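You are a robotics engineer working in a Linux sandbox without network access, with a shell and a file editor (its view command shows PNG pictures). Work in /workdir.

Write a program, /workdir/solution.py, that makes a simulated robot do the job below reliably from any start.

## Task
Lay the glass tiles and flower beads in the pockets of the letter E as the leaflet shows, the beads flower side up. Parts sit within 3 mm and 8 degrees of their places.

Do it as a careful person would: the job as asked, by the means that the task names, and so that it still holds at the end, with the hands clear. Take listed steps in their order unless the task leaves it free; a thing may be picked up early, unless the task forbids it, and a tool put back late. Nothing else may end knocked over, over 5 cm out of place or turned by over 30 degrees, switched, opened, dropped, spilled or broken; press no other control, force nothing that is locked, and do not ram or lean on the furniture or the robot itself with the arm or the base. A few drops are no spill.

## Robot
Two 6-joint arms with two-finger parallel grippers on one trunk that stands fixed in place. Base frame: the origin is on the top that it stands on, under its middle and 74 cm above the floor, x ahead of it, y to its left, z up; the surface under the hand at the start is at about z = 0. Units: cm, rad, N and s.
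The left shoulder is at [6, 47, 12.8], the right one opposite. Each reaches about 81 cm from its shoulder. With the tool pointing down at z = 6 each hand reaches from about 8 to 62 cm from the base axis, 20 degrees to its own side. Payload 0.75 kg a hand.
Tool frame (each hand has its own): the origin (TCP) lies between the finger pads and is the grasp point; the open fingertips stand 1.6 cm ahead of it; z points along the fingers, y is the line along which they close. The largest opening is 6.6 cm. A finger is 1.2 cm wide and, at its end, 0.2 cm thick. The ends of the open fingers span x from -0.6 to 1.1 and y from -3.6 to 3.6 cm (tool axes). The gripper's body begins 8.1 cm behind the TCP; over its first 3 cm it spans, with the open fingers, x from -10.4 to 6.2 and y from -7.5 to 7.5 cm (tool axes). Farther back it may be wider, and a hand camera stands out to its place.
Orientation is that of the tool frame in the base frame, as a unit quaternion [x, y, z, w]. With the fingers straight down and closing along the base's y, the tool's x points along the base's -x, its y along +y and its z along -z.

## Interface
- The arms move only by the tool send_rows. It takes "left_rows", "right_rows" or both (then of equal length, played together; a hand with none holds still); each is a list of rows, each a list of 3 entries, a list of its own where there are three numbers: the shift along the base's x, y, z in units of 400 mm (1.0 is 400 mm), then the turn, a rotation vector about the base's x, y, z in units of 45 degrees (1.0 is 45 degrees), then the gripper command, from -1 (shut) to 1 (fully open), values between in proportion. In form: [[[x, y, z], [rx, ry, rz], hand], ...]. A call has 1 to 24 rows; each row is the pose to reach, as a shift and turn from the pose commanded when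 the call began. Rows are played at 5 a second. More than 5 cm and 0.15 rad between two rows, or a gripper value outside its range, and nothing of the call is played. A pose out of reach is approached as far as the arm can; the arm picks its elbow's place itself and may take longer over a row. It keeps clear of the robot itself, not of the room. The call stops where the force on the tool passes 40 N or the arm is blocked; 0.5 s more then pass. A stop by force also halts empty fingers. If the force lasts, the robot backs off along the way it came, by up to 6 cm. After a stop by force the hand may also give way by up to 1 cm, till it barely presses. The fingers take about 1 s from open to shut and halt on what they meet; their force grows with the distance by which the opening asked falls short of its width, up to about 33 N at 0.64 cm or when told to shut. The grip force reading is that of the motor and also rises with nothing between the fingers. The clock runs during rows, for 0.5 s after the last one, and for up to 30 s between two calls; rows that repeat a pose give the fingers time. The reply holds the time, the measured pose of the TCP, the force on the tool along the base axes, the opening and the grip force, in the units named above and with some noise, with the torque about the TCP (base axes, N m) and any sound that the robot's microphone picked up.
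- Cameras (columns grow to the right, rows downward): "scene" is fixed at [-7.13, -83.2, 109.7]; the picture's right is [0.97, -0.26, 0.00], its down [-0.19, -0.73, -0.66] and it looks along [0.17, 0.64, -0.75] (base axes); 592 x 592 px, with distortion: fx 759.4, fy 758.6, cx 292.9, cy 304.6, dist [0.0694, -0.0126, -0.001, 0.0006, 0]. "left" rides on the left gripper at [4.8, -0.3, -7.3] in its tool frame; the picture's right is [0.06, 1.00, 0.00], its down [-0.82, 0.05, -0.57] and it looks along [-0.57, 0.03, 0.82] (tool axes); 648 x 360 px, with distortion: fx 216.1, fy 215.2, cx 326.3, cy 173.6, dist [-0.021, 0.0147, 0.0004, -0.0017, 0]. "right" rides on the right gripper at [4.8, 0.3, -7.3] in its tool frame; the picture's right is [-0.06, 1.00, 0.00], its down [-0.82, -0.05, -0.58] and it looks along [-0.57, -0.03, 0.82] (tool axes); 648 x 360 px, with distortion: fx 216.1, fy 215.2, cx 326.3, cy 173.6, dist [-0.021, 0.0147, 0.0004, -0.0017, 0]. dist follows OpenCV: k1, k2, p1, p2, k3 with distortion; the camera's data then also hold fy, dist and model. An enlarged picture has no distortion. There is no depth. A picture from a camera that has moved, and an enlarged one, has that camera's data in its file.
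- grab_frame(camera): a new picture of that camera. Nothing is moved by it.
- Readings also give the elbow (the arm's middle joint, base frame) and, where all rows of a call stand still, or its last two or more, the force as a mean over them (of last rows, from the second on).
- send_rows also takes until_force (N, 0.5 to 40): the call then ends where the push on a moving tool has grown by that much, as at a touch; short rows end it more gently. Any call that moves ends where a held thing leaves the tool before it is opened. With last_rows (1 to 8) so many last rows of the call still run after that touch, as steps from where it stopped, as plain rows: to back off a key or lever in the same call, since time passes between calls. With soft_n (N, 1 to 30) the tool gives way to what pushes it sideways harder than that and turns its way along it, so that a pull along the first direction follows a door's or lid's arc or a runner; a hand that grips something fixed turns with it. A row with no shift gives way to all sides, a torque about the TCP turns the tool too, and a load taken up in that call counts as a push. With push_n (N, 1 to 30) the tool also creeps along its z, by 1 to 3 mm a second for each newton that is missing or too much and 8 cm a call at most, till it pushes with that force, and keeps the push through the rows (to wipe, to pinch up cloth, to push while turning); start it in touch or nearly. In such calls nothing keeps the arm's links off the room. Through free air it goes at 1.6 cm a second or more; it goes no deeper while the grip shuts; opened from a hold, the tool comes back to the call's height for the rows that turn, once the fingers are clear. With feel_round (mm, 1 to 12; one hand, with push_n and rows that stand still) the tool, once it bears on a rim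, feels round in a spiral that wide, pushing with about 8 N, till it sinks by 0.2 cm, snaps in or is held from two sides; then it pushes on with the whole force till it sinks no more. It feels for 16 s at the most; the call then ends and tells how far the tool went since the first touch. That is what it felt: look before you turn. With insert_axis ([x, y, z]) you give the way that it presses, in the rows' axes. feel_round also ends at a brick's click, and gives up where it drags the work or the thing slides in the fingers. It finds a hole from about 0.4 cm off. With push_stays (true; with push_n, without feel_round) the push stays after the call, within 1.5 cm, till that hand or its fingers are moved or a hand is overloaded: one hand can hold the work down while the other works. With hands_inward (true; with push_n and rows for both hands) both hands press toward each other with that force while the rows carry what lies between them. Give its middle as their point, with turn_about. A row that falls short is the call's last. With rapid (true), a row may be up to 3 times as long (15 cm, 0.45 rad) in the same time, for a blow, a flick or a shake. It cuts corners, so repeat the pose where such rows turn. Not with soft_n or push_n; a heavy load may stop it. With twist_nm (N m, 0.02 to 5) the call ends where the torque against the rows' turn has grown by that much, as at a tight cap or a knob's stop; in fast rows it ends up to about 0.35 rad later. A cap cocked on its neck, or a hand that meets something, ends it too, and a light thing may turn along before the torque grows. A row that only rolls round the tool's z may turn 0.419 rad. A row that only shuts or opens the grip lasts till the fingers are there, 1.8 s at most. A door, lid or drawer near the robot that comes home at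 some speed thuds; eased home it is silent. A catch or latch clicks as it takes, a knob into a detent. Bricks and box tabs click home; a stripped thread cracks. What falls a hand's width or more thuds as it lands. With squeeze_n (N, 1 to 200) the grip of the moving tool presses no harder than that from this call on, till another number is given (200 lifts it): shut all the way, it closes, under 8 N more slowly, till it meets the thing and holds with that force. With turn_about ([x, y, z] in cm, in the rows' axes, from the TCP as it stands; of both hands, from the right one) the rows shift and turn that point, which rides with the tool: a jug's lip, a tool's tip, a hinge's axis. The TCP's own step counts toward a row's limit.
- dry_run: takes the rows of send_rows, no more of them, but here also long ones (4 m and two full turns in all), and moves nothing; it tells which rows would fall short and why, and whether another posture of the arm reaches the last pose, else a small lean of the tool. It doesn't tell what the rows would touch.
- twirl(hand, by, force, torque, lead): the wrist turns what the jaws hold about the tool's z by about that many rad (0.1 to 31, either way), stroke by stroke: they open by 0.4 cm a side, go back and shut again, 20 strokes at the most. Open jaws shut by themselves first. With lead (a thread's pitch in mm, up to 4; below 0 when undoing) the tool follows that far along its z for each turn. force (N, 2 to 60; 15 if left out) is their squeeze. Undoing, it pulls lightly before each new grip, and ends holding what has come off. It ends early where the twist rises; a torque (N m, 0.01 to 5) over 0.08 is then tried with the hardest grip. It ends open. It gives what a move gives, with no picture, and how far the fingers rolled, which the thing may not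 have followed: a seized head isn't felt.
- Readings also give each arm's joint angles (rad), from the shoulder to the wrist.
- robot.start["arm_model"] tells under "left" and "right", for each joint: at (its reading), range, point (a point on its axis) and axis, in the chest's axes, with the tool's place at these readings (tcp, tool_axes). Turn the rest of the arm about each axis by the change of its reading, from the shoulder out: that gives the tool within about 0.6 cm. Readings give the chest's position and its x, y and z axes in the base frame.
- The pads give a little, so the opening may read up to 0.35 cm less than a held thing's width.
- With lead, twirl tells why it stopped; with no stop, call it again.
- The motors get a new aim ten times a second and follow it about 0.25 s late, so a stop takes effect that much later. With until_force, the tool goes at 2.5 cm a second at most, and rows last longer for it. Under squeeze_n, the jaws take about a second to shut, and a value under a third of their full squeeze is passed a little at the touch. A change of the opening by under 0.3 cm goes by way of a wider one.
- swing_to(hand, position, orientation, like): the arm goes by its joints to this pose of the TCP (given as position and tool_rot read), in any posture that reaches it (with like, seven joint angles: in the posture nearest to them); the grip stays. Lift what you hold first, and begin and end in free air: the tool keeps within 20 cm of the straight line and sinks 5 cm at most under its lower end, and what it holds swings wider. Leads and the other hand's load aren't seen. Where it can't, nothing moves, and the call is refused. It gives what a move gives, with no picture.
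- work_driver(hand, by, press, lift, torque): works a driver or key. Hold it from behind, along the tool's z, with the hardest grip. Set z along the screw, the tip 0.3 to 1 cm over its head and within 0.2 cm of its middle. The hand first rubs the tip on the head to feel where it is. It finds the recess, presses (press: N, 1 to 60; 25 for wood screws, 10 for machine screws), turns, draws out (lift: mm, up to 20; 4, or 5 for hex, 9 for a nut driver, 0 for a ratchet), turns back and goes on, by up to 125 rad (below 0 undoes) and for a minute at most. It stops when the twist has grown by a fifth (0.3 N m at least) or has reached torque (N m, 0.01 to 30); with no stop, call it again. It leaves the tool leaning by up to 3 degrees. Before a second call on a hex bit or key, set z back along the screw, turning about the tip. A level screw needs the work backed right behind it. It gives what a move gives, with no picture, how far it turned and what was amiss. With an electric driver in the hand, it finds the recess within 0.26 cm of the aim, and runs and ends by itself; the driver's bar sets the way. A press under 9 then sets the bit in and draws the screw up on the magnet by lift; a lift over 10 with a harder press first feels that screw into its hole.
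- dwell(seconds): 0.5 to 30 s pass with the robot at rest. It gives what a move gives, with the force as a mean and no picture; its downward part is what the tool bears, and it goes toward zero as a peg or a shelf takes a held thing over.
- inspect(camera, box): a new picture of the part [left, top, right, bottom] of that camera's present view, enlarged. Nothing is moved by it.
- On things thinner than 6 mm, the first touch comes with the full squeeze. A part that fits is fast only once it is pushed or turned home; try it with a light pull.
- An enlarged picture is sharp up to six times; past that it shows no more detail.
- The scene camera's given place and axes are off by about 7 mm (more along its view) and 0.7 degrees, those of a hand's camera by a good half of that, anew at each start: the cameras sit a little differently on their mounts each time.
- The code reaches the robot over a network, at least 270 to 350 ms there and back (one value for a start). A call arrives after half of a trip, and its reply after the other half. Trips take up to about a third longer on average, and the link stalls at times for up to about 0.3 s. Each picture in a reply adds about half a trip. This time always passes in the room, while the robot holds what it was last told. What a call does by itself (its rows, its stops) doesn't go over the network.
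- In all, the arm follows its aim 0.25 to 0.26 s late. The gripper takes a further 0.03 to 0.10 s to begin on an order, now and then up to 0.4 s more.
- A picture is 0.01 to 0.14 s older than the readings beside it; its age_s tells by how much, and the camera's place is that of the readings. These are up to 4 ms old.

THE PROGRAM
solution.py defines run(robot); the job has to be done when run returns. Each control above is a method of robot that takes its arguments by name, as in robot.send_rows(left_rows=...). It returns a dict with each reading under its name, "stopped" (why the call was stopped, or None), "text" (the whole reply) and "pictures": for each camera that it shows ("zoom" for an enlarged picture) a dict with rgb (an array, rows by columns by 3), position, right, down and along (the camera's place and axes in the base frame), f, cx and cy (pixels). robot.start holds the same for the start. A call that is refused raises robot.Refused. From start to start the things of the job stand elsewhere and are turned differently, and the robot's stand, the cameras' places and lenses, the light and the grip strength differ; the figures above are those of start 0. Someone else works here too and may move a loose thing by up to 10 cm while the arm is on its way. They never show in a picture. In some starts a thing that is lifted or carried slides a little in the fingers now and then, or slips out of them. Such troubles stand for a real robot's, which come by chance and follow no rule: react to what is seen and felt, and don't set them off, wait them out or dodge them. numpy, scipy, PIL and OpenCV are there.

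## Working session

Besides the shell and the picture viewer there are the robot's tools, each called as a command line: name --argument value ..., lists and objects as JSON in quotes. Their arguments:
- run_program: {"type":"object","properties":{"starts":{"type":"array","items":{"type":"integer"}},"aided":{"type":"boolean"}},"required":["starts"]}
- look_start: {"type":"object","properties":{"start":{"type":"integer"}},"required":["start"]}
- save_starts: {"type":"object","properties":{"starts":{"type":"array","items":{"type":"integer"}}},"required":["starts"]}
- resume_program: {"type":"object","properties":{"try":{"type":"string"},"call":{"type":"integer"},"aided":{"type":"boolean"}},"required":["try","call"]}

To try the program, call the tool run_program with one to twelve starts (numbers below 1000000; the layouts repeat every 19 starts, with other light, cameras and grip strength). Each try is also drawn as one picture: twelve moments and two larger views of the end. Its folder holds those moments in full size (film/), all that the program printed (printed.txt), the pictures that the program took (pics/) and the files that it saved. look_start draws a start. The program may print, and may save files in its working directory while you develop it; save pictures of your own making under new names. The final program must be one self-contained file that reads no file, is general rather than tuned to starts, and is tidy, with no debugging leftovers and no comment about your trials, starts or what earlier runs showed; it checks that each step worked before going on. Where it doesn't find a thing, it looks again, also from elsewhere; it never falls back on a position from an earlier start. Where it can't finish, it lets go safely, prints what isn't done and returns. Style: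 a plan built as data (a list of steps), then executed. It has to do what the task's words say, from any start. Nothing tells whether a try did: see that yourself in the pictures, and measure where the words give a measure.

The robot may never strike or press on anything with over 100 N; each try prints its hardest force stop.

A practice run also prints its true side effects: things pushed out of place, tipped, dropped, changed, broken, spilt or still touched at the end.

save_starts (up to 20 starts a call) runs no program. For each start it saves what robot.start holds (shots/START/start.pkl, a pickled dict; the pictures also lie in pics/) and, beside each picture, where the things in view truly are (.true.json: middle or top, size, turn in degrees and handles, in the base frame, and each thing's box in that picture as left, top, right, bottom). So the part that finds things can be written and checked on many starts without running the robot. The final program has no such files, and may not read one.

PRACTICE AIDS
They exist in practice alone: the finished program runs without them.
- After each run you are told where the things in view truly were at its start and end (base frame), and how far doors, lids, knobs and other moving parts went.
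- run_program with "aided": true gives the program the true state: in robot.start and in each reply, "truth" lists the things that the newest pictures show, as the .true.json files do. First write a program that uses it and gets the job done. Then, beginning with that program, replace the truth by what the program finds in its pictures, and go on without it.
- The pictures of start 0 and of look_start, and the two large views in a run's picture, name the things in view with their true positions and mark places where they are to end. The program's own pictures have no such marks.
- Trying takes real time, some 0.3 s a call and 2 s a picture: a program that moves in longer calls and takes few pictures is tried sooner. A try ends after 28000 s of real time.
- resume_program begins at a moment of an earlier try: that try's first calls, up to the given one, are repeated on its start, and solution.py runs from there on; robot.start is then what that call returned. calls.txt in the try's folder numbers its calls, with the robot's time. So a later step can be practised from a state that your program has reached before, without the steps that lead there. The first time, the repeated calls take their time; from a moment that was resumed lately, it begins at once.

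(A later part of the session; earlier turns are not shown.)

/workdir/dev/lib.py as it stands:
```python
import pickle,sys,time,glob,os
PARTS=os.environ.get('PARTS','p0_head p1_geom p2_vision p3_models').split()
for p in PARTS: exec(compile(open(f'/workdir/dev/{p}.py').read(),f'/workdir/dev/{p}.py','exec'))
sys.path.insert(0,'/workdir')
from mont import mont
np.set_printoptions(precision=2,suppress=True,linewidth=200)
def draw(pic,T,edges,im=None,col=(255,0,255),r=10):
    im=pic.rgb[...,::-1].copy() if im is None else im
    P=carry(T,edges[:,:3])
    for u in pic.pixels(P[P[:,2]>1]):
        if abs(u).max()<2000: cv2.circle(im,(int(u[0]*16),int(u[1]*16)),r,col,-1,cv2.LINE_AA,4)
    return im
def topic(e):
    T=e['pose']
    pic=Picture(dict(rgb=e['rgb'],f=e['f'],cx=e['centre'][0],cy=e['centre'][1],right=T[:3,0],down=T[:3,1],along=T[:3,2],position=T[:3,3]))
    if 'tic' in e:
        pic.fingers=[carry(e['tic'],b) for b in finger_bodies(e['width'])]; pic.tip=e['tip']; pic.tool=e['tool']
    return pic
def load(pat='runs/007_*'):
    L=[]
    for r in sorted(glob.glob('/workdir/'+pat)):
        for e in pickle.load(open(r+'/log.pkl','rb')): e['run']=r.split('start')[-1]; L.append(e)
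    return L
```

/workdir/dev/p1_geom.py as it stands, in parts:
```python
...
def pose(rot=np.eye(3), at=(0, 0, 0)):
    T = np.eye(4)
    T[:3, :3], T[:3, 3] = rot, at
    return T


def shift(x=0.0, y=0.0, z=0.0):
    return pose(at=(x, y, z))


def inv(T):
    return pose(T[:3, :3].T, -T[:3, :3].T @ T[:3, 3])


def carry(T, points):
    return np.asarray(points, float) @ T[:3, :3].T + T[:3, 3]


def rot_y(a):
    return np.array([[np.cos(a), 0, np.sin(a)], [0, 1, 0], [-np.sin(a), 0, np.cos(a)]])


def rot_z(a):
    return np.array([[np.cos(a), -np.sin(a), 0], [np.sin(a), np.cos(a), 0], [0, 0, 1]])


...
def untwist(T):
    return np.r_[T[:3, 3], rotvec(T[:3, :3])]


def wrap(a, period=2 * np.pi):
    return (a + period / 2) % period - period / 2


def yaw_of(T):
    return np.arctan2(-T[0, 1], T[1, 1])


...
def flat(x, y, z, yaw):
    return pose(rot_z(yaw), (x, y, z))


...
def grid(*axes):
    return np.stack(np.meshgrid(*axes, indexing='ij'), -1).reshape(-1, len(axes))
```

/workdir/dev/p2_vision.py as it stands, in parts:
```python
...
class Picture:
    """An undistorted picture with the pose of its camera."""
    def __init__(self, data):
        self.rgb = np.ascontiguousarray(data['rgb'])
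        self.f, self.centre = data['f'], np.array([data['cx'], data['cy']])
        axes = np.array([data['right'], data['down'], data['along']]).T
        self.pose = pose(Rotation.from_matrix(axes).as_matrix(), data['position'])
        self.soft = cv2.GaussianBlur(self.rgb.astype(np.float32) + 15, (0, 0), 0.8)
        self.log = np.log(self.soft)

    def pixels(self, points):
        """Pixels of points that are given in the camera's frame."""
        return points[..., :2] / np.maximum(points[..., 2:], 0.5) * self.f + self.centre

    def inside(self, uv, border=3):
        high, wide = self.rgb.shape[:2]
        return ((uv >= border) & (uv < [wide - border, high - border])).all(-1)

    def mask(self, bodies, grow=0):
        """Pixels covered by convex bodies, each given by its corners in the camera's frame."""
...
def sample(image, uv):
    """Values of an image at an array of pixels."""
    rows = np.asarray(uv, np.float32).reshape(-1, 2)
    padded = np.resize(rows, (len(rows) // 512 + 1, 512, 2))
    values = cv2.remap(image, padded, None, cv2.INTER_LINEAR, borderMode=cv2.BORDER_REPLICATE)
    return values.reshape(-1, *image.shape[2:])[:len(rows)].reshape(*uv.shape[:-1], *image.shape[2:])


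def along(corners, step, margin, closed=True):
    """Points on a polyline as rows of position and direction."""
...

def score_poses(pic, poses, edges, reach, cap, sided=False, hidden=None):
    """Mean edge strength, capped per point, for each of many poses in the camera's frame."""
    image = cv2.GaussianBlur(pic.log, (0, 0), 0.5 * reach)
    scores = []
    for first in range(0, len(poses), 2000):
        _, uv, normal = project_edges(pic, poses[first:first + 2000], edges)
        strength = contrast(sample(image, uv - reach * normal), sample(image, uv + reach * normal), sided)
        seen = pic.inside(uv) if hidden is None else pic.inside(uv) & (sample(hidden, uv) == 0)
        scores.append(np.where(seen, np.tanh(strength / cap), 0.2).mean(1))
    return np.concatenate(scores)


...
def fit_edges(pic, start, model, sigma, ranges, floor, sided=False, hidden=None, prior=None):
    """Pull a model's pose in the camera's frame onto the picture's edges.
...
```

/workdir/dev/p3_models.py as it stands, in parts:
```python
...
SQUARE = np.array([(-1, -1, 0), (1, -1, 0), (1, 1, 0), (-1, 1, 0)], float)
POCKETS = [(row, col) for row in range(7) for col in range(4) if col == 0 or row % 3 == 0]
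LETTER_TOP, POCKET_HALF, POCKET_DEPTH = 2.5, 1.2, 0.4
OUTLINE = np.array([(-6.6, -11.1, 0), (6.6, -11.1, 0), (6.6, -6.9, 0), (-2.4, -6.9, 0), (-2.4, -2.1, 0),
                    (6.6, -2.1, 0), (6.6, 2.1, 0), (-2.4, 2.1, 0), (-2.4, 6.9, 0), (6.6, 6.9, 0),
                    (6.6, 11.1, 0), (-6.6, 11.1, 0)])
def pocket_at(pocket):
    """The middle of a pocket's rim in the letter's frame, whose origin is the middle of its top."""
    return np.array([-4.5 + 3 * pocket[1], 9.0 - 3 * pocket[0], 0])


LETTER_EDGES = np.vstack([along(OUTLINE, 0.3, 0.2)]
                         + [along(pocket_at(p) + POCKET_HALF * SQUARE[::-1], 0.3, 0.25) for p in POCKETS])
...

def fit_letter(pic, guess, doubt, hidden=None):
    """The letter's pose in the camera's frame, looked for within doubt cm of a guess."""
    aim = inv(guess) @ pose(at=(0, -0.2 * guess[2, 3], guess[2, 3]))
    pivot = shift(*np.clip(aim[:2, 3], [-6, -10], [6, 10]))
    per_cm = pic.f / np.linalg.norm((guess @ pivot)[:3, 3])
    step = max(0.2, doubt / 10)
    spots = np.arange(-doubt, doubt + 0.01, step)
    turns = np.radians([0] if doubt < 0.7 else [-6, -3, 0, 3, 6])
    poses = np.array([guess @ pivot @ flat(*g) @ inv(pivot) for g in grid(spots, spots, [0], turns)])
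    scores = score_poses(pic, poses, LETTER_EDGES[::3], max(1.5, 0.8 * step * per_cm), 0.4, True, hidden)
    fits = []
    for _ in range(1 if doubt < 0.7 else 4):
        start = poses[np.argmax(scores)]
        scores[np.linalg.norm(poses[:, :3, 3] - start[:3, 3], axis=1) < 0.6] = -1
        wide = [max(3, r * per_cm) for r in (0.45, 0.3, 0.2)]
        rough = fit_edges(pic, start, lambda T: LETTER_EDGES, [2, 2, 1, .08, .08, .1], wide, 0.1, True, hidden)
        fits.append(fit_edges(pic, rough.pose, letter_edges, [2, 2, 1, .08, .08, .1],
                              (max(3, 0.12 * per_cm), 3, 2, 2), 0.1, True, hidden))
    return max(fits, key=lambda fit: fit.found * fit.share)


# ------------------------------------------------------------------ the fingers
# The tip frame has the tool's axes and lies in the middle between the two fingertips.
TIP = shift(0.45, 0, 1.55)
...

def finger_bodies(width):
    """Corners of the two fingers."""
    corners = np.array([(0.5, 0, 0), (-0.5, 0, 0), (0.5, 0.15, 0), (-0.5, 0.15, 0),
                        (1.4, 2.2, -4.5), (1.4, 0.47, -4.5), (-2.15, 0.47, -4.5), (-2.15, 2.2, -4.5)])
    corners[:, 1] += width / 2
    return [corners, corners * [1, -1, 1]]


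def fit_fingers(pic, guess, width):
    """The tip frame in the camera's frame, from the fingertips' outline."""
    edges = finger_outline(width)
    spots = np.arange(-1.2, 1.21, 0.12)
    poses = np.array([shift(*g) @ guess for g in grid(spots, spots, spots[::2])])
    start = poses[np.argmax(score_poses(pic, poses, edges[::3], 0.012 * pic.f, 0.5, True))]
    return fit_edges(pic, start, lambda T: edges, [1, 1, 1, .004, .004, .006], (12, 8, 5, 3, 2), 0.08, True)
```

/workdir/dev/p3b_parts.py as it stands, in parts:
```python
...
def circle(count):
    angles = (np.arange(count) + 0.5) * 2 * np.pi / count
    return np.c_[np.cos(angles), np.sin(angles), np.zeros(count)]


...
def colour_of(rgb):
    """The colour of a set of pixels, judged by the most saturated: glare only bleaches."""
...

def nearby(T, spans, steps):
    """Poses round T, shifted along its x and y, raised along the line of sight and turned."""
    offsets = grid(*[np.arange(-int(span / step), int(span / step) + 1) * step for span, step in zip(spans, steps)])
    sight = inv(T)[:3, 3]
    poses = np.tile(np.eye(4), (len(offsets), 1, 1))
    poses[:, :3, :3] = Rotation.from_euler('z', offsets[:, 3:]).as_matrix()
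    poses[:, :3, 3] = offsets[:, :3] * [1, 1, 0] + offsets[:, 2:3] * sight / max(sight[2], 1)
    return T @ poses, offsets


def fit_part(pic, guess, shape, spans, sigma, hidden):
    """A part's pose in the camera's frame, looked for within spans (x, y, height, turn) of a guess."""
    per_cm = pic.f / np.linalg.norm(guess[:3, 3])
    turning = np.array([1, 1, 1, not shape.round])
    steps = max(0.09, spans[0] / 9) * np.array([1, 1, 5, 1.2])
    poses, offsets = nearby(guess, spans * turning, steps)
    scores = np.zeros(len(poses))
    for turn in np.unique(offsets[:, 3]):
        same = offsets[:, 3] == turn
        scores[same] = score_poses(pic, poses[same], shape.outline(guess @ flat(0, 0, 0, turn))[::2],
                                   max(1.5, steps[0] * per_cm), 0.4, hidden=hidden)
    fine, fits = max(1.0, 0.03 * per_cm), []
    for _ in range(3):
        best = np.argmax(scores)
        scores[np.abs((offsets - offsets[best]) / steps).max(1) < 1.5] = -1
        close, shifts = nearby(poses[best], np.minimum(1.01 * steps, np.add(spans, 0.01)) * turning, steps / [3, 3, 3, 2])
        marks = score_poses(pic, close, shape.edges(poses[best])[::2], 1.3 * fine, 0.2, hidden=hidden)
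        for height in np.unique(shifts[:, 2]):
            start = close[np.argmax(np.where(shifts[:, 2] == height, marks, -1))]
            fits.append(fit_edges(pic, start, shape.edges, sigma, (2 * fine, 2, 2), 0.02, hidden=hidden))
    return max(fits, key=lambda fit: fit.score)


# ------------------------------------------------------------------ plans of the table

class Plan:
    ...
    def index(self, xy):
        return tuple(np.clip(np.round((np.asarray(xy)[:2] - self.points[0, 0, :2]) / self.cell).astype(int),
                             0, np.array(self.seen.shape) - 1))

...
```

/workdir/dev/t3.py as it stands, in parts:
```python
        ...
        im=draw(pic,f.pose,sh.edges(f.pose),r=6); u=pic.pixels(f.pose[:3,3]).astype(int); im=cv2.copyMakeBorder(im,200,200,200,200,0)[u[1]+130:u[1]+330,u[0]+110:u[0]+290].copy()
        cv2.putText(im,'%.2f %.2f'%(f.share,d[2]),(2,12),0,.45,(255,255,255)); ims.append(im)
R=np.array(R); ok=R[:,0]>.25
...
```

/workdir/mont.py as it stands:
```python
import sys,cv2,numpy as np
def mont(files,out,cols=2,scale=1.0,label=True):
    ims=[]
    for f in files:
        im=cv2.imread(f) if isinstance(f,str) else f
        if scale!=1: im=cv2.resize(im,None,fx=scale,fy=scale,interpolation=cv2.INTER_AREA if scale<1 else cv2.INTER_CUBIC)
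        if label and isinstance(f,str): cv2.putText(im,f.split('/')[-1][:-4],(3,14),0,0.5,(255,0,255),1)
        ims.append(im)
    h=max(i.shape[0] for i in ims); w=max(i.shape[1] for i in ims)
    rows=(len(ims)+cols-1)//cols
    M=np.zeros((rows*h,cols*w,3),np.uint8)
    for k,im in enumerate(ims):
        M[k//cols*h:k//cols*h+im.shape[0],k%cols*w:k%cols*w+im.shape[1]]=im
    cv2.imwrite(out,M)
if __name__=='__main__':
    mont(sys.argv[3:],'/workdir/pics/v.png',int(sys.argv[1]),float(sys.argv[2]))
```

View /workdir/pics/v.png

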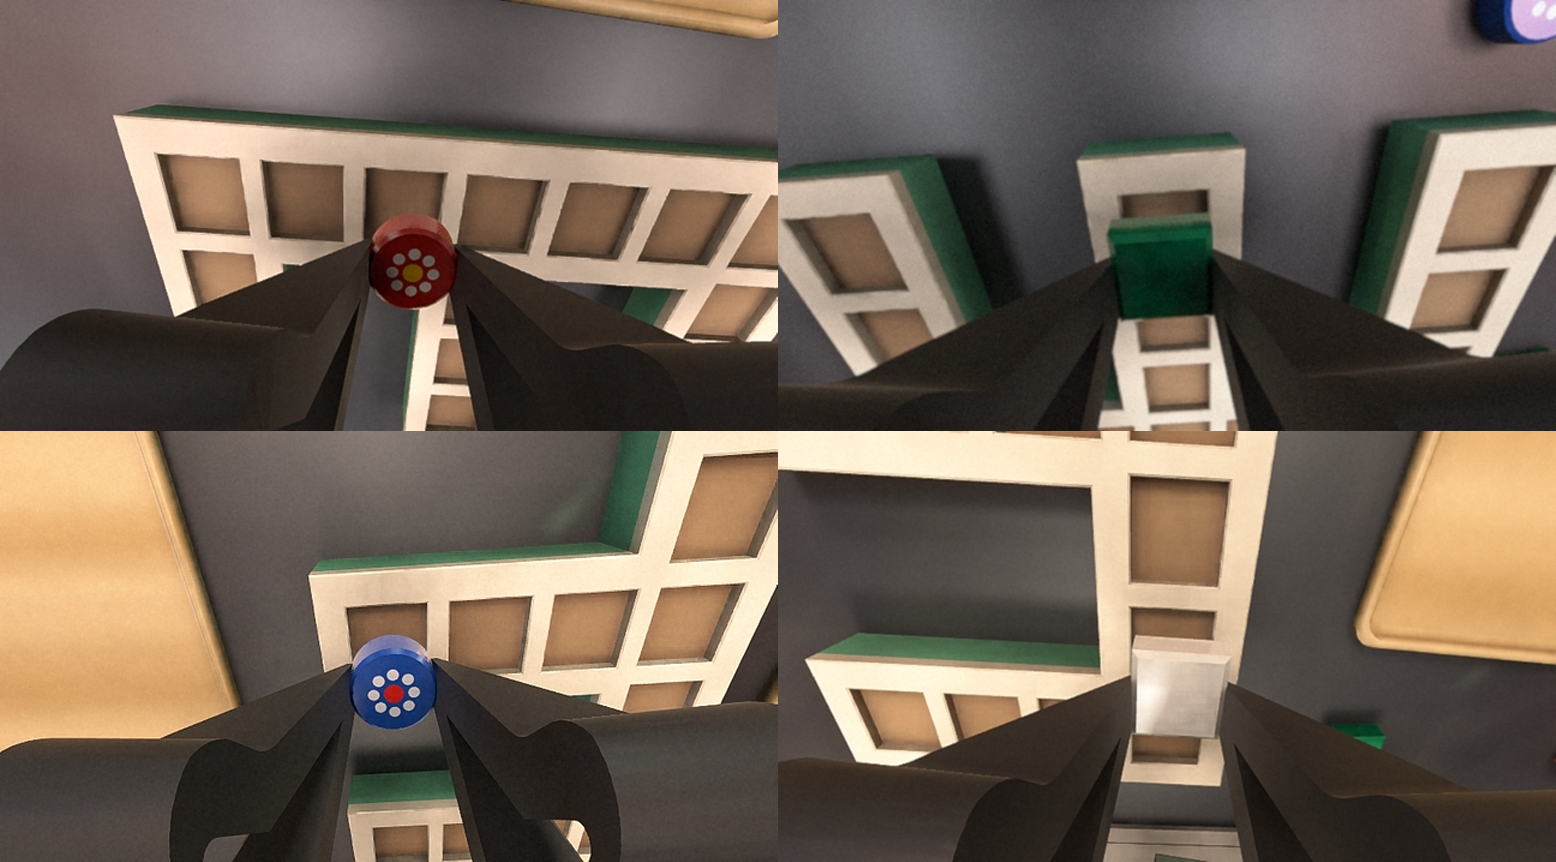

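```bash
cd /workdir; cat >> dev/t7.py <<'EOF'
ds=np.arange(-.1,.9,.025); P=[];Q=[];W=[]; ims=[]
for e in L:
    if e['tag']!='over' or e['run']=='1': continue
    t=[t for t in json.load(open(f'shots/{int(e["run"])%19}/pics/000_scene.true.json'))['things'] if 'letter' in t['name']][0]
    E=flat(*t['centre'][:2],2.5,np.radians(t['yaw'])); pic=topic(e)
    w=e['width']
    base=np.array([(x,y+w/2,z) for x,y,z in [(1.0,1.6,-4.4),(1.0,4.6,-4.4),(-2.2,0.45,-4.4),(-2.2,4.6,-4.4),(1.4,.45,-6.2),(1.4,5,-6.2),(-2.5,.45,-6.2),(-2.5,5,-6.2)]])
    hid=pic.mask(pic.fingers+[carry(e['tic']@pose(rot_y(np.pi),(0,0,.5)),TILE.corners*[1.5,1,1])]+[carry(e['tic'],base*[1,s,1]) for s in (1,-1)],3)
    im=pic.rgb[...,::-1].copy(); im[cv2.morphologyEx(hid,cv2.MORPH_GRADIENT,np.ones((2,2),np.uint8))>0]=(255,0,255); ims.append(im)
    f=fit_letter(pic,inv(pic.pose)@E,1.5,hid); T=f.pose
    out=np.cross(LETTER_EDGES[:,3:],[0,0,1]); v=inv(T)[:3,3]-LETTER_EDGES[:,:3]; dot=(v*out).sum(1)/np.linalg.norm(v,axis=1); face=dot>.45
    idx=np.arange(len(face))
    for R,m in ((P,face&(idx<n0)),(Q,face&(idx>=n0))):
        uv=pic.pixels(carry(T,LETTER_EDGES[m][:,None,:3]-ds[:,None]*[0,0,1])); ok=(pic.inside(uv)&(sample(hid,uv)==0)).all(1)
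        if ok.sum()>8: pr=sample(pic.soft,uv[ok]).mean(0); R.append(np.sqrt((np.diff(np.log(pr),axis=0)**2).mean(1)))
print((ds[1:]-.0125)); print((np.mean(P,0)*100).round().astype(int)); print((np.mean(Q,0)*100).round().astype(int))
mont(ims[::10],'pics/v.png',2,.8)
EOF
python3 dev/t7.py | tail -5
```

```text
[0.31 0.35 0.36 0.31 0.25 0.2  0.15 0.11 0.07 0.05 0.05 0.05 0.05 0.05 0.05 0.05 0.05 0.06 0.06 0.06 0.07]
[-0.09 -0.06 -0.04 -0.01  0.01  0.04  0.06  0.09  0.11  0.14  0.16  0.19  0.21  0.24  0.26  0.29  0.31  0.34  0.36  0.39  0.41  0.44  0.46  0.49  0.51  0.54  0.56  0.59  0.61  0.64  0.66  0.69  0.71
  0.74  0.76  0.79  0.81  0.84  0.86]
[3 4 5 6 8 9 9 8 5 3 2 1 1 0 0 0 0 0 0 1 1 1 2 3 4 5 5 5 4 3 2 1 1 1 1 1 1 1 1]
[ 3  4  5  6  9 12 14 13 10  7  4  3  2  2  1  1  1  1  1  2  4  4  4  3  3  2  2  2  2  2  2  2  2  2  2  2  2  1  1]
```

View /workdir/pics/v.png

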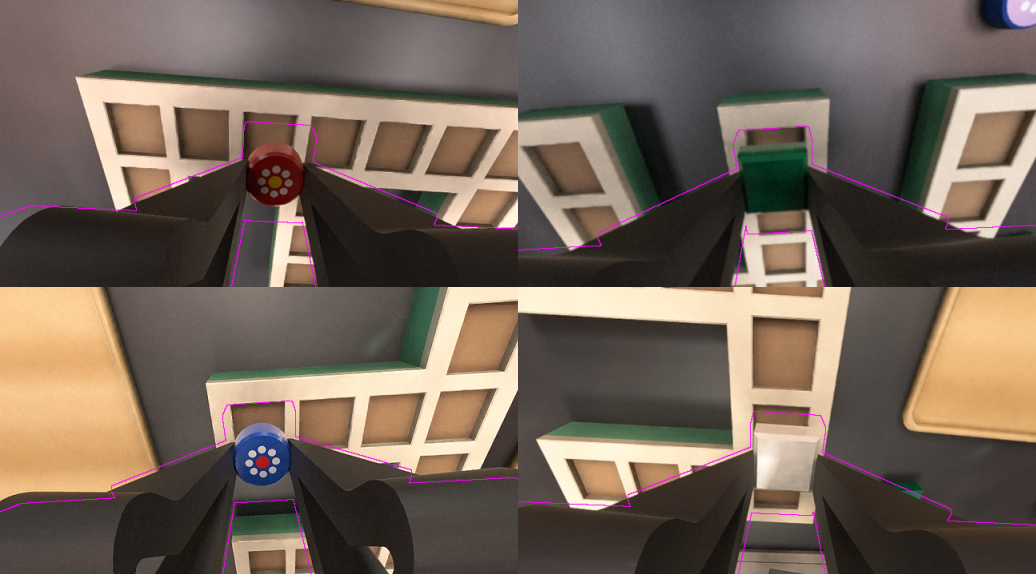

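```bash
cd /workdir; python3 - <<'EOF'
s=open('dev/p3_models.py').read()
s=s.replace("LETTER_TOP, POCKET_HALF, POCKET_DEPTH = 2.5, 1.2, 0.4","LETTER_TOP, POCKET_HALF, POCKET_DEPTH = 2.5, 1.2, 0.45")
a=s.index("LETTER_EDGES = "); b=s.index("def fit_letter")
s=s[:a]+'''LETTER_BARS = [np.array([(x, y, z) for x in xs for y in ys for z in (-LETTER_TOP, 0)])
               for xs, ys in (((-6.6, -2.4), (-11.1, 11.1)), ((-6.6, 6.6), (-11.1, -6.9)),
                              ((-6.6, 6.6), (-2.1, 2.1)), ((-6.6, 6.6), (6.9, 11.1)))]
OUTER_EDGES = along(OUTLINE, 0.3, 0.2)
LETTER_EDGES = np.vstack([OUTER_EDGES] + [along(pocket_at(p) + POCKET_HALF * SQUARE[::-1], 0.3, 0.25) for p in POCKETS])


def letter_edges(T):
    """The crisp edges: rims whose wall is turned away, and the end of the pale band on the outer walls."""
    view = inv(T)[:3, 3] - LETTER_EDGES[:, :3]
    facing = (view * np.cross(LETTER_EDGES[:, 3:], [0, 0, 1])).sum(1) / np.linalg.norm(view, axis=1)
    band = OUTER_EDGES[facing[:len(OUTER_EDGES)] > 0.2] - [0, 0, 0.55, 0, 0, 0]
    return np.vstack([LETTER_EDGES[facing < 0], band[::2]])


'''+s[b:]
a=s.index("def finger_bodies"); b=s.index("def fit_fingers")
s=s[:a]+'''def finger_bodies(width):
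    """Corners of the two fingers and their roots."""
    blade = [(x, y, 0) for x in (-0.5, 0.5) for y in (0, 0.15)] + [(x, y, -4.5) for x in (-2.15, 1.4) for y in (0.47, 2.2)]
    root = [(x, y, -4.4) for x in (-2.2, 1.0) for y in (0.5, 4.6)] + [(x, y, -6.2) for x in (-2.5, 1.4) for y in (0.5, 5)]
    return [(np.array(body) + [0, width / 2, 0]) * [1, side, 1] for body in (blade, root) for side in (1, -1)]


'''+s[b:]
open('dev/p3_models.py','w').write(s)
s=open('dev/p3b_parts.py').read()
a=s.index("# ------------------------------------------------------------------ plans")
s=s[:a]+'''# ------------------------------------------------------------------ searching the table

class Overview:
    """A picture laid out on a level plane over the table, with the cells that it shows clearly."""

    def __init__(self, pic, z, cell, hidden):
        xs, ys = np.arange(-16, 72, cell), np.arange(-64, 64, cell)
        self.cell, self.points = cell, grid(xs, ys, [z]).reshape(len(xs), len(ys), 3)
        local = carry(inv(pic.pose), self.points)
        uv, distance = pic.pixels(local), np.linalg.norm(local, axis=-1)
        self.seen = (pic.inside(uv) & (local[..., 2] > 1) & (sample(hidden, uv) == 0)
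                     & (pic.pose[2, 3] - z > 0.36 * distance) & (pic.f > 4 * distance))
        self.soft = sample(pic.soft, uv)

    def disc(self, radius):
        return cv2.getStructuringElement(cv2.MORPH_ELLIPSE, (2 * round(radius / self.cell) + 1,) * 2)

    def shows(self, xy, radius):
        return bool(self.seen[np.linalg.norm(self.points[..., :2] - xy[:2], axis=-1) < radius].all())

    def spots(self):
        """Places and colours of the part-sized patches that differ from the ground all round them."""
        log = np.log(cv2.blur(self.soft, (round(1.0 / self.cell),) * 2))
        solid = cv2.erode(self.seen.astype(np.uint8), self.disc(0.6)) > 0
        light = log.mean(-1)
        tint, steps = log - light[..., None], []
        for step in np.round(circle(16)[:, :2] * 2.6 / self.cell).astype(int):
            beside = [np.roll(layer, step, (0, 1)) for layer in (tint, light, solid)]
            change = np.linalg.norm(tint - beside[0], axis=-1) + 0.5 * np.maximum(light - beside[1], 0)
            steps.append(np.where(beside[2], change, np.inf))
        steps = np.sort(steps, 0)
        standing_out = np.where(solid & np.isfinite(steps[9]), steps[2], 0)
        count, labels = cv2.connectedComponents((standing_out > 0.16).astype(np.uint8))
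        found = []
        for label in range(1, count):
            patch = (labels == label) & (standing_out > 0.5 * standing_out[labels == label].max())
            if patch.sum() * self.cell ** 2 > 1.0:
                middle = self.points[patch].mean(0)
                near = self.seen & (np.linalg.norm(self.points - middle, axis=-1) < 1.0)
                if near.any():
                    found.append((middle[:2], colour_of(self.soft[near] - 15), standing_out[patch].max(), patch.sum() * self.cell ** 2, np.median(self.soft[near], 0), colour_of.last))
        return found


def letter_guesses(pic, hidden):
    """The likeliest poses of the letter in a picture, at any place and turn."""
    view = Overview(pic, LETTER_TOP, 0.3, hidden)
    pale, seen = np.log(view.soft[..., 2]), view.seen.astype(np.float32)
    detail = [cv2.GaussianBlur(pale * seen, (0, 0), size) / (cv2.GaussianBlur(seen, (0, 0), size) + 1e-6) for size in (1, 5)]
    image = (np.tanh((detail[0] - detail[1]) / 0.2) * seen).astype(np.float32)
    guesses = []
    for yaw in np.radians(np.arange(0, 360, 4)):
        drawing = np.zeros((95, 95), np.float32)
        for corners, shade in [(OUTLINE, 1)] + [(pocket_at(p) + POCKET_HALF * SQUARE, 0.3) for p in POCKETS]:
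            cells = (corners @ rot_z(yaw).T)[:, 1::-1] / view.cell + 47
            cv2.fillPoly(drawing, [np.round(16 * cells).astype(np.int32)], shade, shift=4)
        match = cv2.filter2D(image, -1, cv2.GaussianBlur(drawing, (0, 0), 1) - cv2.GaussianBlur(drawing, (0, 0), 5))
        best = np.unravel_index(np.argmax(match), match.shape)
        guesses.append((match[best], flat(*view.points[best], yaw)))
    chosen = []
    for _, guess in sorted(guesses, key=lambda pair: -pair[0]):
        if all(np.abs(untwist(inv(guess) @ other) * [1, 1, 1, 9, 9, 9]).max() > 1.5 for other in chosen):
            chosen.append(guess)
    return chosen[:4]
'''
open('dev/p3b_parts.py','w').write(s)
EOF
cat > dev/t8.py <<'EOF'
os_=__import__('os'); os_.environ['PARTS']='p0_head p1_geom p2_vision p3_models p3b_parts'
exec(open('/workdir/dev/lib.py').read())
import json
def truthE(s):
    t=[t for t in json.load(open(f'/workdir/shots/{s%19}/pics/000_scene.true.json'))['things'] if 'letter' in t['name']][0]
    return flat(*t['centre'][:2],2.5,np.radians(t['yaw']))
def undist(d):
    K=np.array([[d['f'],0,d['cx']],[0,d.get('fy',d['f']),d['cy']],[0,0,1]]); K2=K.copy(); K2[1,1]=d['f']
    d=dict(d); d['rgb']=cv2.undistort(d['rgb'],K,np.array(d['dist']),None,K2); return Picture(d)
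def scene_zoom(s):
    f=sorted(glob.glob(f'/workdir/runs/007_start{s}/pics/*zoom.png'))[-1]; d=json.load(open(f[:-3]+'json')); d['rgb']=cv2.imread(f)[...,::-1]; return Picture(d)
if __name__=='__main__':
  for s in range(19):
    st=pickle.load(open(f'shots/{s}/start.pkl','rb')); E=truthE(s); out=[]
    for c in ('scene','left','right'):
        pic=undist(st['pictures'][c]); hid=np.zeros(pic.rgb.shape[:2],np.uint8)
        if c!='scene':
            tool=pose(Rotation.from_quat(st[c+'_tool_rot']).as_matrix(),st[c+'_position']); hid=pic.mask([carry(inv(pic.pose)@tool@TIP,b) for b in finger_bodies(6.6)],3)
        t0=time.time(); gs=letter_guesses(pic,hid); t1=time.time()
        fs=[fit_letter(pic,inv(pic.pose)@g,1.0,hid) for g in gs]; k=int(np.argmax([f.found*f.share for f in fs])); f=fs[k]
        d=untwist(inv(E)@pic.pose@f.pose)
        out.append('%s k%d %3d %.2f (%.2f) d%4.1f t%3.0f y%4.0f'%(c[0],k,f.found,f.share,sorted(g.share for g in fs)[-2],np.linalg.norm(d[:2]),57*np.linalg.norm(d[3:5]),57*d[5]))
    print(s,' | '.join(out))
  print(t1-t0,time.time()-t1)
EOF
python3 dev/t8.py
```

```text
0 s k0 281 0.55 (0.40) d 0.5 t  1 y   0 | l k0 472 1.00 (0.72) d 0.8 t  3 y   1 | r k0 314 0.97 (0.46) d 0.9 t  2 y  -2
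1 s k0 387 0.88 (0.59) d 1.4 t  1 y  -0 | l k0 230 1.00 (0.66) d 0.9 t  2 y   0 | r k0 321 0.95 (0.59) d 1.2 t  2 y  -2
2 s k0 438 0.85 (0.65) d 1.6 t  1 y  -0 | l k0 451 0.95 (0.67) d 0.8 t  1 y   2 | r k0 196 0.79 (0.62) d 3.3 t  5 y   1
3 s k0 440 0.86 (0.60) d 1.2 t  1 y  -0 | l k0 298 0.93 (0.58) d 0.1 t  0 y  -1 | r k0 242 0.97 (0.49) d 0.4 t  2 y   1
4 s k0 495 1.00 (0.74) d 0.8 t  0 y   0 | l k0 266 0.95 (0.74) d 0.5 t  1 y   1 | r k0 246 0.89 (0.59) d 1.0 t  2 y   3
5 s k0 372 0.73 (0.56) d 0.6 t  1 y  -0 | l k0 322 0.97 (0.61) d 1.1 t  3 y  -1 | r k0 240 0.90 (0.57) d 1.5 t  1 y   1
6 s k0 474 1.00 (0.73) d 1.3 t  1 y   0 | l k2 163 1.00 (0.52) d 2.3 t  5 y  -3 | r k0 256 0.97 (0.74) d 1.9 t  2 y  -0
7 s k0 307 0.60 (0.49) d 0.5 t  1 y   0 | l k0 338 0.96 (0.62) d 1.2 t  3 y   0 | r k0 265 0.90 (0.43) d 1.4 t  3 y  -0
8 s k0 456 0.92 (0.64) d 0.4 t  1 y   1 | l k0 301 0.98 (0.57) d 2.6 t  5 y   1 | r k0 309 0.95 (0.61) d 2.0 t  2 y   3
9 s k0 494 0.96 (0.70) d 1.3 t  1 y  -0 | l k0 348 0.98 (0.75) d 1.5 t  3 y   2 | r k0 120 0.89 (0.65) d 1.0 t  1 y   2
10 s k0 432 0.91 (0.66) d 1.1 t  0 y   0 | l k0 322 0.93 (0.78) d 1.5 t  4 y  -1 | r k0 312 0.95 (0.59) d 1.4 t  3 y  -2
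11 s k0 425 0.83 (0.61) d 1.7 t  1 y   1 | l k0 212 0.91 (0.64) d 1.5 t  2 y  -3 | r k0 296 0.97 (0.70) d 0.9 t  2 y  -3
12 s k0 446 0.87 (0.64) d 1.2 t  0 y  -0 | l k0 302 0.95 (0.64) d 1.3 t  3 y  -2 | r k0 266 0.91 (0.67) d 0.5 t  3 y  -1
13 s k0 469 0.91 (0.68) d 1.1 t  1 y  -0 | l k2 123 0.60 (0.46) d 4.9 t  2 y -96 | r k0 158 0.94 (0.52) d 2.0 t  5 y  -1
14 s k0 549 1.00 (0.74) d 0.6 t  0 y  -0 | l k0 239 0.92 (0.67) d 0.9 t  1 y  -1 | r k1  81 0.33 (0.30) d26.3 t  5 y 174
15 s k0 421 0.86 (0.64) d 0.7 t  0 y  -0 | l k0 337 0.97 (0.63) d 1.2 t  1 y   2 | r k0 243 0.93 (0.46) d 2.4 t  5 y   3
16 s k0 451 0.94 (0.67) d 1.5 t  1 y   0 | l k0 197 1.00 (0.65) d 2.0 t  2 y   5 | r k0 204 0.96 (0.62) d 0.2 t  1 y   4
17 s k0 481 0.94 (0.69) d 2.5 t  1 y  -0 | l k0 237 0.94 (0.73) d 1.4 t  2 y  -1 | r k0 313 0.93 (0.90) d 1.2 t  3 y   0
18 s k0 258 0.52 (0.43) d 0.7 t  0 y   1 | l k0 555 0.99 (0.76) d 1.0 t  3 y   2 | r k0 355 0.95 (0.66) d 0.9 t  1 y   0
0.4208192825317383 0.23346281051635742
```

```bash
cd /workdir; python3 - <<'EOF'
s=open('dev/p3_models.py').read()
a=s.index("def letter_edges"); b=s.index("# ------------------------------------------------------------------ the fingers")
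s=s[:a]+'''def letter_edges(T, filled):
    """The crisp edges: rims whose wall is turned away, and the end of the pale band on the outer walls."""
    camera = inv(T)[:3, 3]
    view = camera - LETTER_EDGES[:, :3]
    facing = (view * np.cross(LETTER_EDGES[:, 3:], [0, 0, 1])).sum(1) / np.linalg.norm(view, axis=1)
    band = OUTER_EDGES[facing[:len(OUTER_EDGES)] > 0.2] - [0, 0, 0.55, 0, 0, 0]
    edges = np.vstack([LETTER_EDGES[facing < 0], band[::2]])
    for pocket in filled:
        for z in (0.1, 0.45, 0.8):
            sight = edges[:, :3] + (camera - edges[:, :3]) * (z - edges[:, 2:3]) / (camera[2] - edges[:, 2:3])
            edges = edges[np.abs(sight - pocket_at(pocket))[:, :2].max(1) > POCKET_HALF + 0.1]
    return edges


def fit_letter(pic, guess, doubt, hidden, filled=()):
    """The letter's pose in the camera's frame, looked for within doubt cm of a guess."""
    aim = inv(guess) @ pose(at=(0, -0.2 * guess[2, 3], guess[2, 3]))
    pivot = shift(*np.clip(aim[:2, 3], [-6, -10], [6, 10]))
    per_cm = pic.f / np.linalg.norm((guess @ pivot)[:3, 3])
    step, careful = max(0.2, doubt / 10), doubt > 0.7
    poses = nearby(guess @ pivot, (doubt, doubt, 0, 0.11 * careful), (step, step, 1, 0.05))[0] @ inv(pivot)
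    edges = letter_edges(guess, filled)
    scores = score_poses(pic, poses, edges[::2], max(1.5, 0.8 * step * per_cm), 0.4, True, hidden)
    sigma = [2, 2, 1, 0.08, 0.08, 0.1] if careful else [1, 1, 0.5, 0.015, 0.015, 0.03]
    ranges = [max(least, r * per_cm) for least, r in ((3, 0.4), (3, 0.25), (3, 0.15), (3, 0.08), (2, 0), (2, 0))]
    fits = []
    for _ in range(4 if careful else 1):
        start = poses[np.argmax(scores)]
        scores[np.linalg.norm(poses[:, :3, 3] - start[:3, 3], axis=1) < 0.6] = -1
        fits.append(fit_edges(pic, start, lambda T: letter_edges(T, filled), sigma, ranges, 0.1, True, hidden))
    return max(fits, key=lambda fit: fit.found * fit.share)


# ------------------------------------------------------------------ the leaflet
# It stands like a tent. Its frame lies in the middle of its footprint, with x to its back.

LEAFLET = np.array([9.65, 21.0, 26.5])
LEAFLET_FRONT = np.array([(-1, 1, 0), (-1, -1, 0), (0, -1, 1), (0, 1, 1)]) * LEAFLET
LEAFLET_BODY = np.vstack([LEAFLET_FRONT, LEAFLET_FRONT[:2] * [-1, 1, 1]])


def fit_leaflet(pictures, guess, doubt):
    """The leaflet's pose that suits all the pictures best, and how clearly they show it there."""
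    edges = along(LEAFLET_FRONT, 2.5, 1.0)
    for span, step in ((doubt, 1.5), (2.0, 0.4)):
        poses = nearby(guess, (span, span, 0, span / 35), (step, step, 1, step / 25))[0]
        scores = sum(score_poses(pic, inv(pic.pose) @ poses, edges, max(1.5, step * pic.f / np.linalg.norm(
            (pic.pose - guess)[:3, 3])), 0.6, True, pic.mask(pic.fingers, 3)) - 0.2 for pic in pictures)
        guess = poses[np.argmax(scores)]
    return guess, scores.max()


'''+s[b:]
open('dev/p3_models.py','w').write(s)
s=open('dev/p3b_parts.py').read()
a=s.index("def nearby"); b=s.index("def fit_part")
nb=s[a:b]; s=s[:a]+s[b:]
open('dev/p3b_parts.py','w').write(s)
s=open('dev/p2_vision.py').read()
s=s.replace("def score_poses",nb+"def score_poses").replace("        self.log = np.log(self.soft)\n","        self.log, self.fingers = np.log(self.soft), []\n")
open('dev/p2_vision.py','w').write(s)
EOF
cat > dev/t9.py <<'EOF'
__name__='x'
exec(open('/workdir/dev/t8.py').read())
ims=[]
for s in range(19):
    st=pickle.load(open(f'shots/{s}/start.pkl','rb')); E=truthE(s); pics=[]
    for c in ('scene','left','right'):
        pic=undist(st['pictures'][c])
        if c!='scene':
            tool=pose(Rotation.from_quat(st[c+'_tool_rot']).as_matrix(),st[c+'_position']); pic.fingers=[carry(inv(pic.pose)@tool@TIP,b) for b in finger_bodies(6.6)]
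            f=fit_letter(pic,inv(pic.pose)@E,3.0,pic.mask(pic.fingers,3))
            if f.share<.8: continue
            pic.pose=E@inv(f.pose)
        pics.append(pic)
    t0=time.time(); Lf,sc=fit_leaflet(pics,flat(E[0,3]+20,E[1,3],0,0),24); t1=time.time()-t0
    d=inv(flat(*E[:2,3],0,wrap(yaw_of(E)-np.pi/2,np.pi)))@Lf
    print(s,len(pics),'%.2f'%sc,Lf[:2,3],'%.0f'%np.degrees(yaw_of(Lf)),d[:2,3],'%.0f'%np.degrees(yaw_of(d)),[round(float(fit_leaflet([p],Lf,0)[1]),2) for p in pics],'%.1f'%t1)
    if s%3==1:
        for p in pics[:2]: ims.append(cv2.resize(draw(p,inv(p.pose)@Lf,along(LEAFLET_FRONT,1,.5),r=25),None,fx=.55,fy=.55))
mont(ims,'pics/v.png',4,1)
EOF
python3 dev/t9.py
```

```text
0 3 0.11 [60.9  3.2] -3 [25.88 -3.91] -5 [-0.01, 0.18, 0.15] 0.5
1 3 0.28 [59.76  0.16] 4 [29.56  1.9 ] 0 [0.15, 0.14, 0.18] 0.5
2 2 0.02 [68.4  -0.26] 10 [27.36 -5.  ] 1 [0.03, 0.06] 0.4
3 3 0.32 [64.42 18.05] -1 [26.98  8.88] -2 [0.08, 0.17, 0.15] 0.5
4 3 0.03 [60.4   2.01] -5 [29.47  5.16] -2 [0.27, 0.02, 0.07] 0.5
5 3 0.09 [54.65 -7.25] 10 [27.59 -8.02] 8 [0.08, 0.06, 0.09] 0.5
6 2 0.13 [63.09 -2.15] -7 [38.49  8.25] -7 [0.19, 0.09] 0.3
7 3 0.19 [64.78  3.05] -3 [28.23 -2.86] -2 [0.15, 0.18, 0.18] 0.5
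8 3 0.23 [62.05 16.69] 4 [29.41  2.84] -1 [0.18, 0.03, 0.12] 0.5
9 3 0.00 [51.45 -0.45] 10 [25.    2.14] 7 [0.04, 0.03, 0.01] 0.5
10 3 0.34 [63.4 18.7] 3 [30.02  4.39] -3 [0.18, 0.15, 0.19] 0.5
11 3 0.11 [63.43  1.16] 10 [33.43  1.16] 10 [0.13, 0.08, 0.1] 0.5
12 3 0.12 [61.68 10.1 ] 2 [26.43  8.03] -1 [0.15, 0.12, 0.1] 0.5
13 3 0.26 [54.7 10.4] 1 [29.7  0.4] 1 [0.08, 0.2, 0.18] 0.5
14 3 0.43 [59.07 -2.8 ] -6 [29.07  7.2 ] -6 [0.26, 0.15, 0.15] 0.5
15 3 0.50 [62.52 -8.6 ] -4 [27.52 -8.6 ] -4 [0.23, 0.18, 0.15] 0.5
16 3 0.25 [49.37  8.35] 3 [25.72  7.92] 0 [0.18, 0.14, 0.29] 0.5
17 3 0.20 [58.32 -8.7 ] -1 [27.52 -7.1 ] -1 [0.2, 0.06, 0.09] 0.5
18 3 0.21 [66.4  3.4] 3 [28.2 -7.8] 3 [0.31, 0.19, 0.19] 0.5
```

View /workdir/pics/v.png

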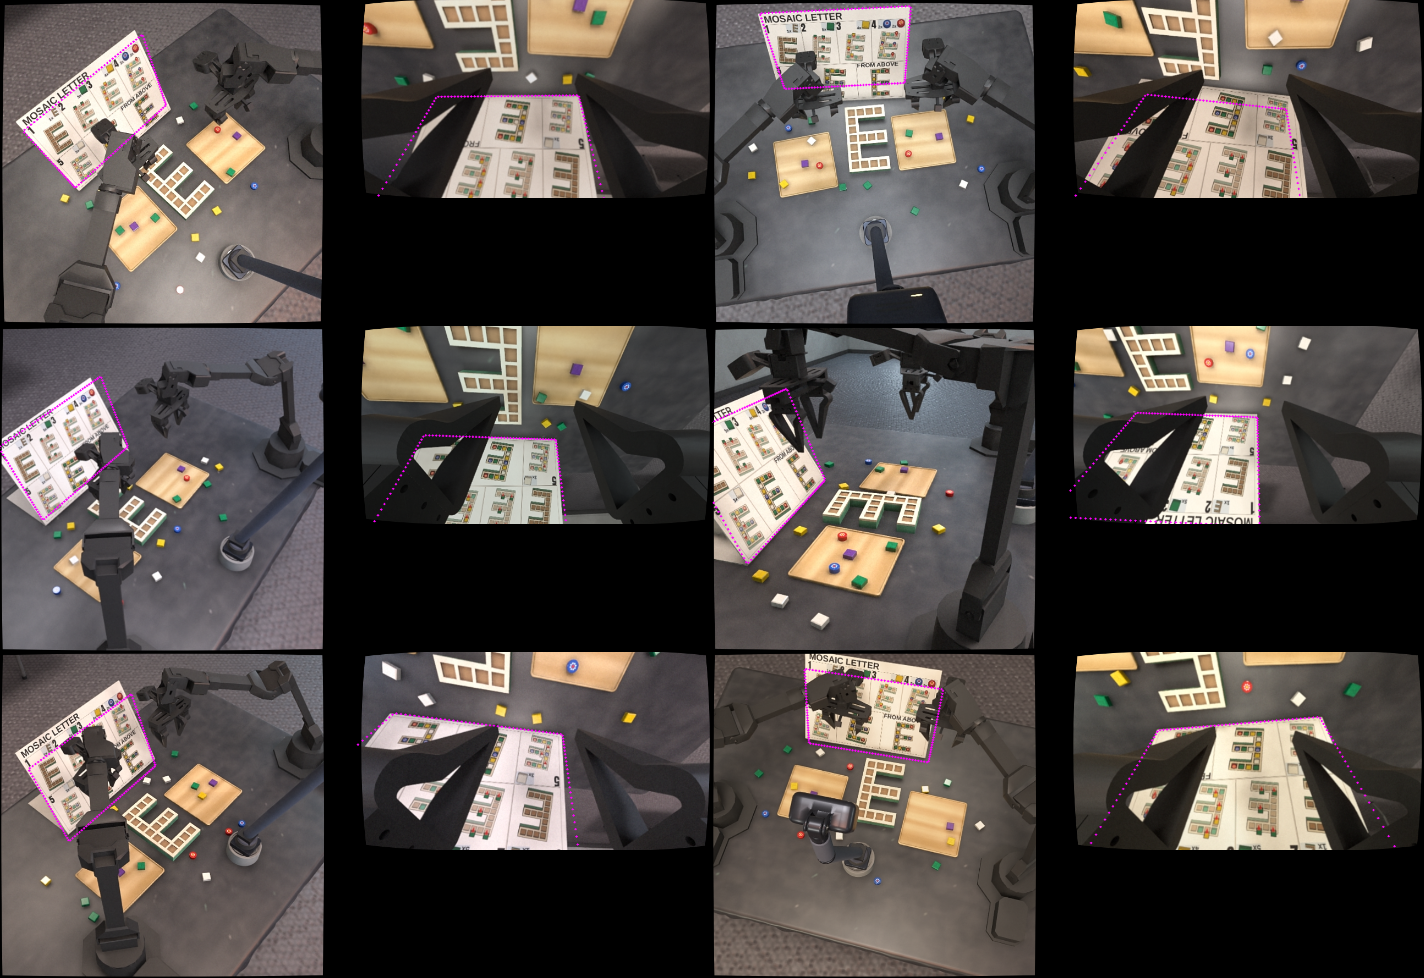

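```bash
cd /workdir; cat > dev/t10.py <<'EOF'
__name__='x'
exec(open('/workdir/dev/t8.py').read())
ims=[]
for s in (1,4,5,9,12,15,17,30):
    pic=scene_zoom(s); hid=np.zeros(pic.rgb.shape[:2],np.uint8)
    f=max((fit_letter(pic,inv(pic.pose)@g,1.0,hid) for g in letter_guesses(pic,hid)),key=lambda f:f.found*f.share)
    E=pic.pose@f.pose; E=flat(*E[:2,3],2.5,yaw_of(E))
    Lf,sc=fit_leaflet([pic],flat(E[0,3]+20,E[1,3],0,0),24)
    g=fit_edges(pic,inv(pic.pose)@Lf,lambda T:along(LEAFLET_FRONT,1,1),[3,3,1,.01,.01,.1],(10,6,4,3,2),.1,True)
    print(s,f.found,'%.2f %.2f'%(f.share,sc),Lf[:2,3],'%.0f'%np.degrees(yaw_of(Lf)),g.found,'%.2f'%g.share,untwist(inv(Lf)@pic.pose@g.pose)*[1,1,1,57,57,57])
    im=draw(pic,g.pose,along(LEAFLET_FRONT,1,.5),r=20)
    hid=pic.mask([carry(f.pose,b) for b in LETTER_BARS]+[carry(g.pose,LEAFLET_BODY)],2)
    t0=time.time(); sp=Overview(pic,.9,.25,hid).spots(); t1=time.time()-t0
    for xy,col,st,ar,rgb,hs in sp:
        u=pic.pixels(carry(inv(pic.pose),[*xy,.9])).astype(int); cv2.circle(im,u,12,(255,255,0),1); cv2.putText(im,'%s%.1f %.0f'%(col[0],st,ar),u+[10,-6],0,.42,(0,255,255),1)
    ims.append(im)
print(t1)
mont(ims,'pics/v.png',3,1)
EOF
python3 dev/t10.py
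```

```text
1 466 1.00 0.22 [57.63 -0.2 ] 3 94 0.67 [ 0.71 -0.09 -1.41 -0.36 -1.03  0.43]
4 496 1.00 0.17 [55.14  3.11] -5 82 0.59 [ 0.86 -0.29 -2.07 -0.23 -1.07 -0.25]
5 458 0.89 0.13 [56.01 -7.88] 3 51 0.37 [-0.5   0.16  0.61 -0.03  0.27 -0.16]
9 481 0.94 0.22 [53.42 -0.92] -0 65 0.46 [-1.2  -0.25  0.79 -0.13  0.31  0.77]
12 445 0.87 0.08 [64.04 11.14] 4 50 0.41 [-1.15 -0.74  0.87 -0.04  0.26 -3.41]
15 428 0.87 0.07 [ 79.69 -20.09] -21 23 0.68 [ 2.37  0.03  0.19 -0.11 -0.05  8.82]
17 478 0.93 0.21 [58.12 -8.69] -1 56 0.53 [ 0.43 -0.09 -0.25  0.03 -0.12  0.07]
30 477 0.93 0.16 [58.28  1.52] -1 48 0.35 [ 0.1  -0.2  -0.09 -0.07  0.15  0.67]
0.16740202903747559
```

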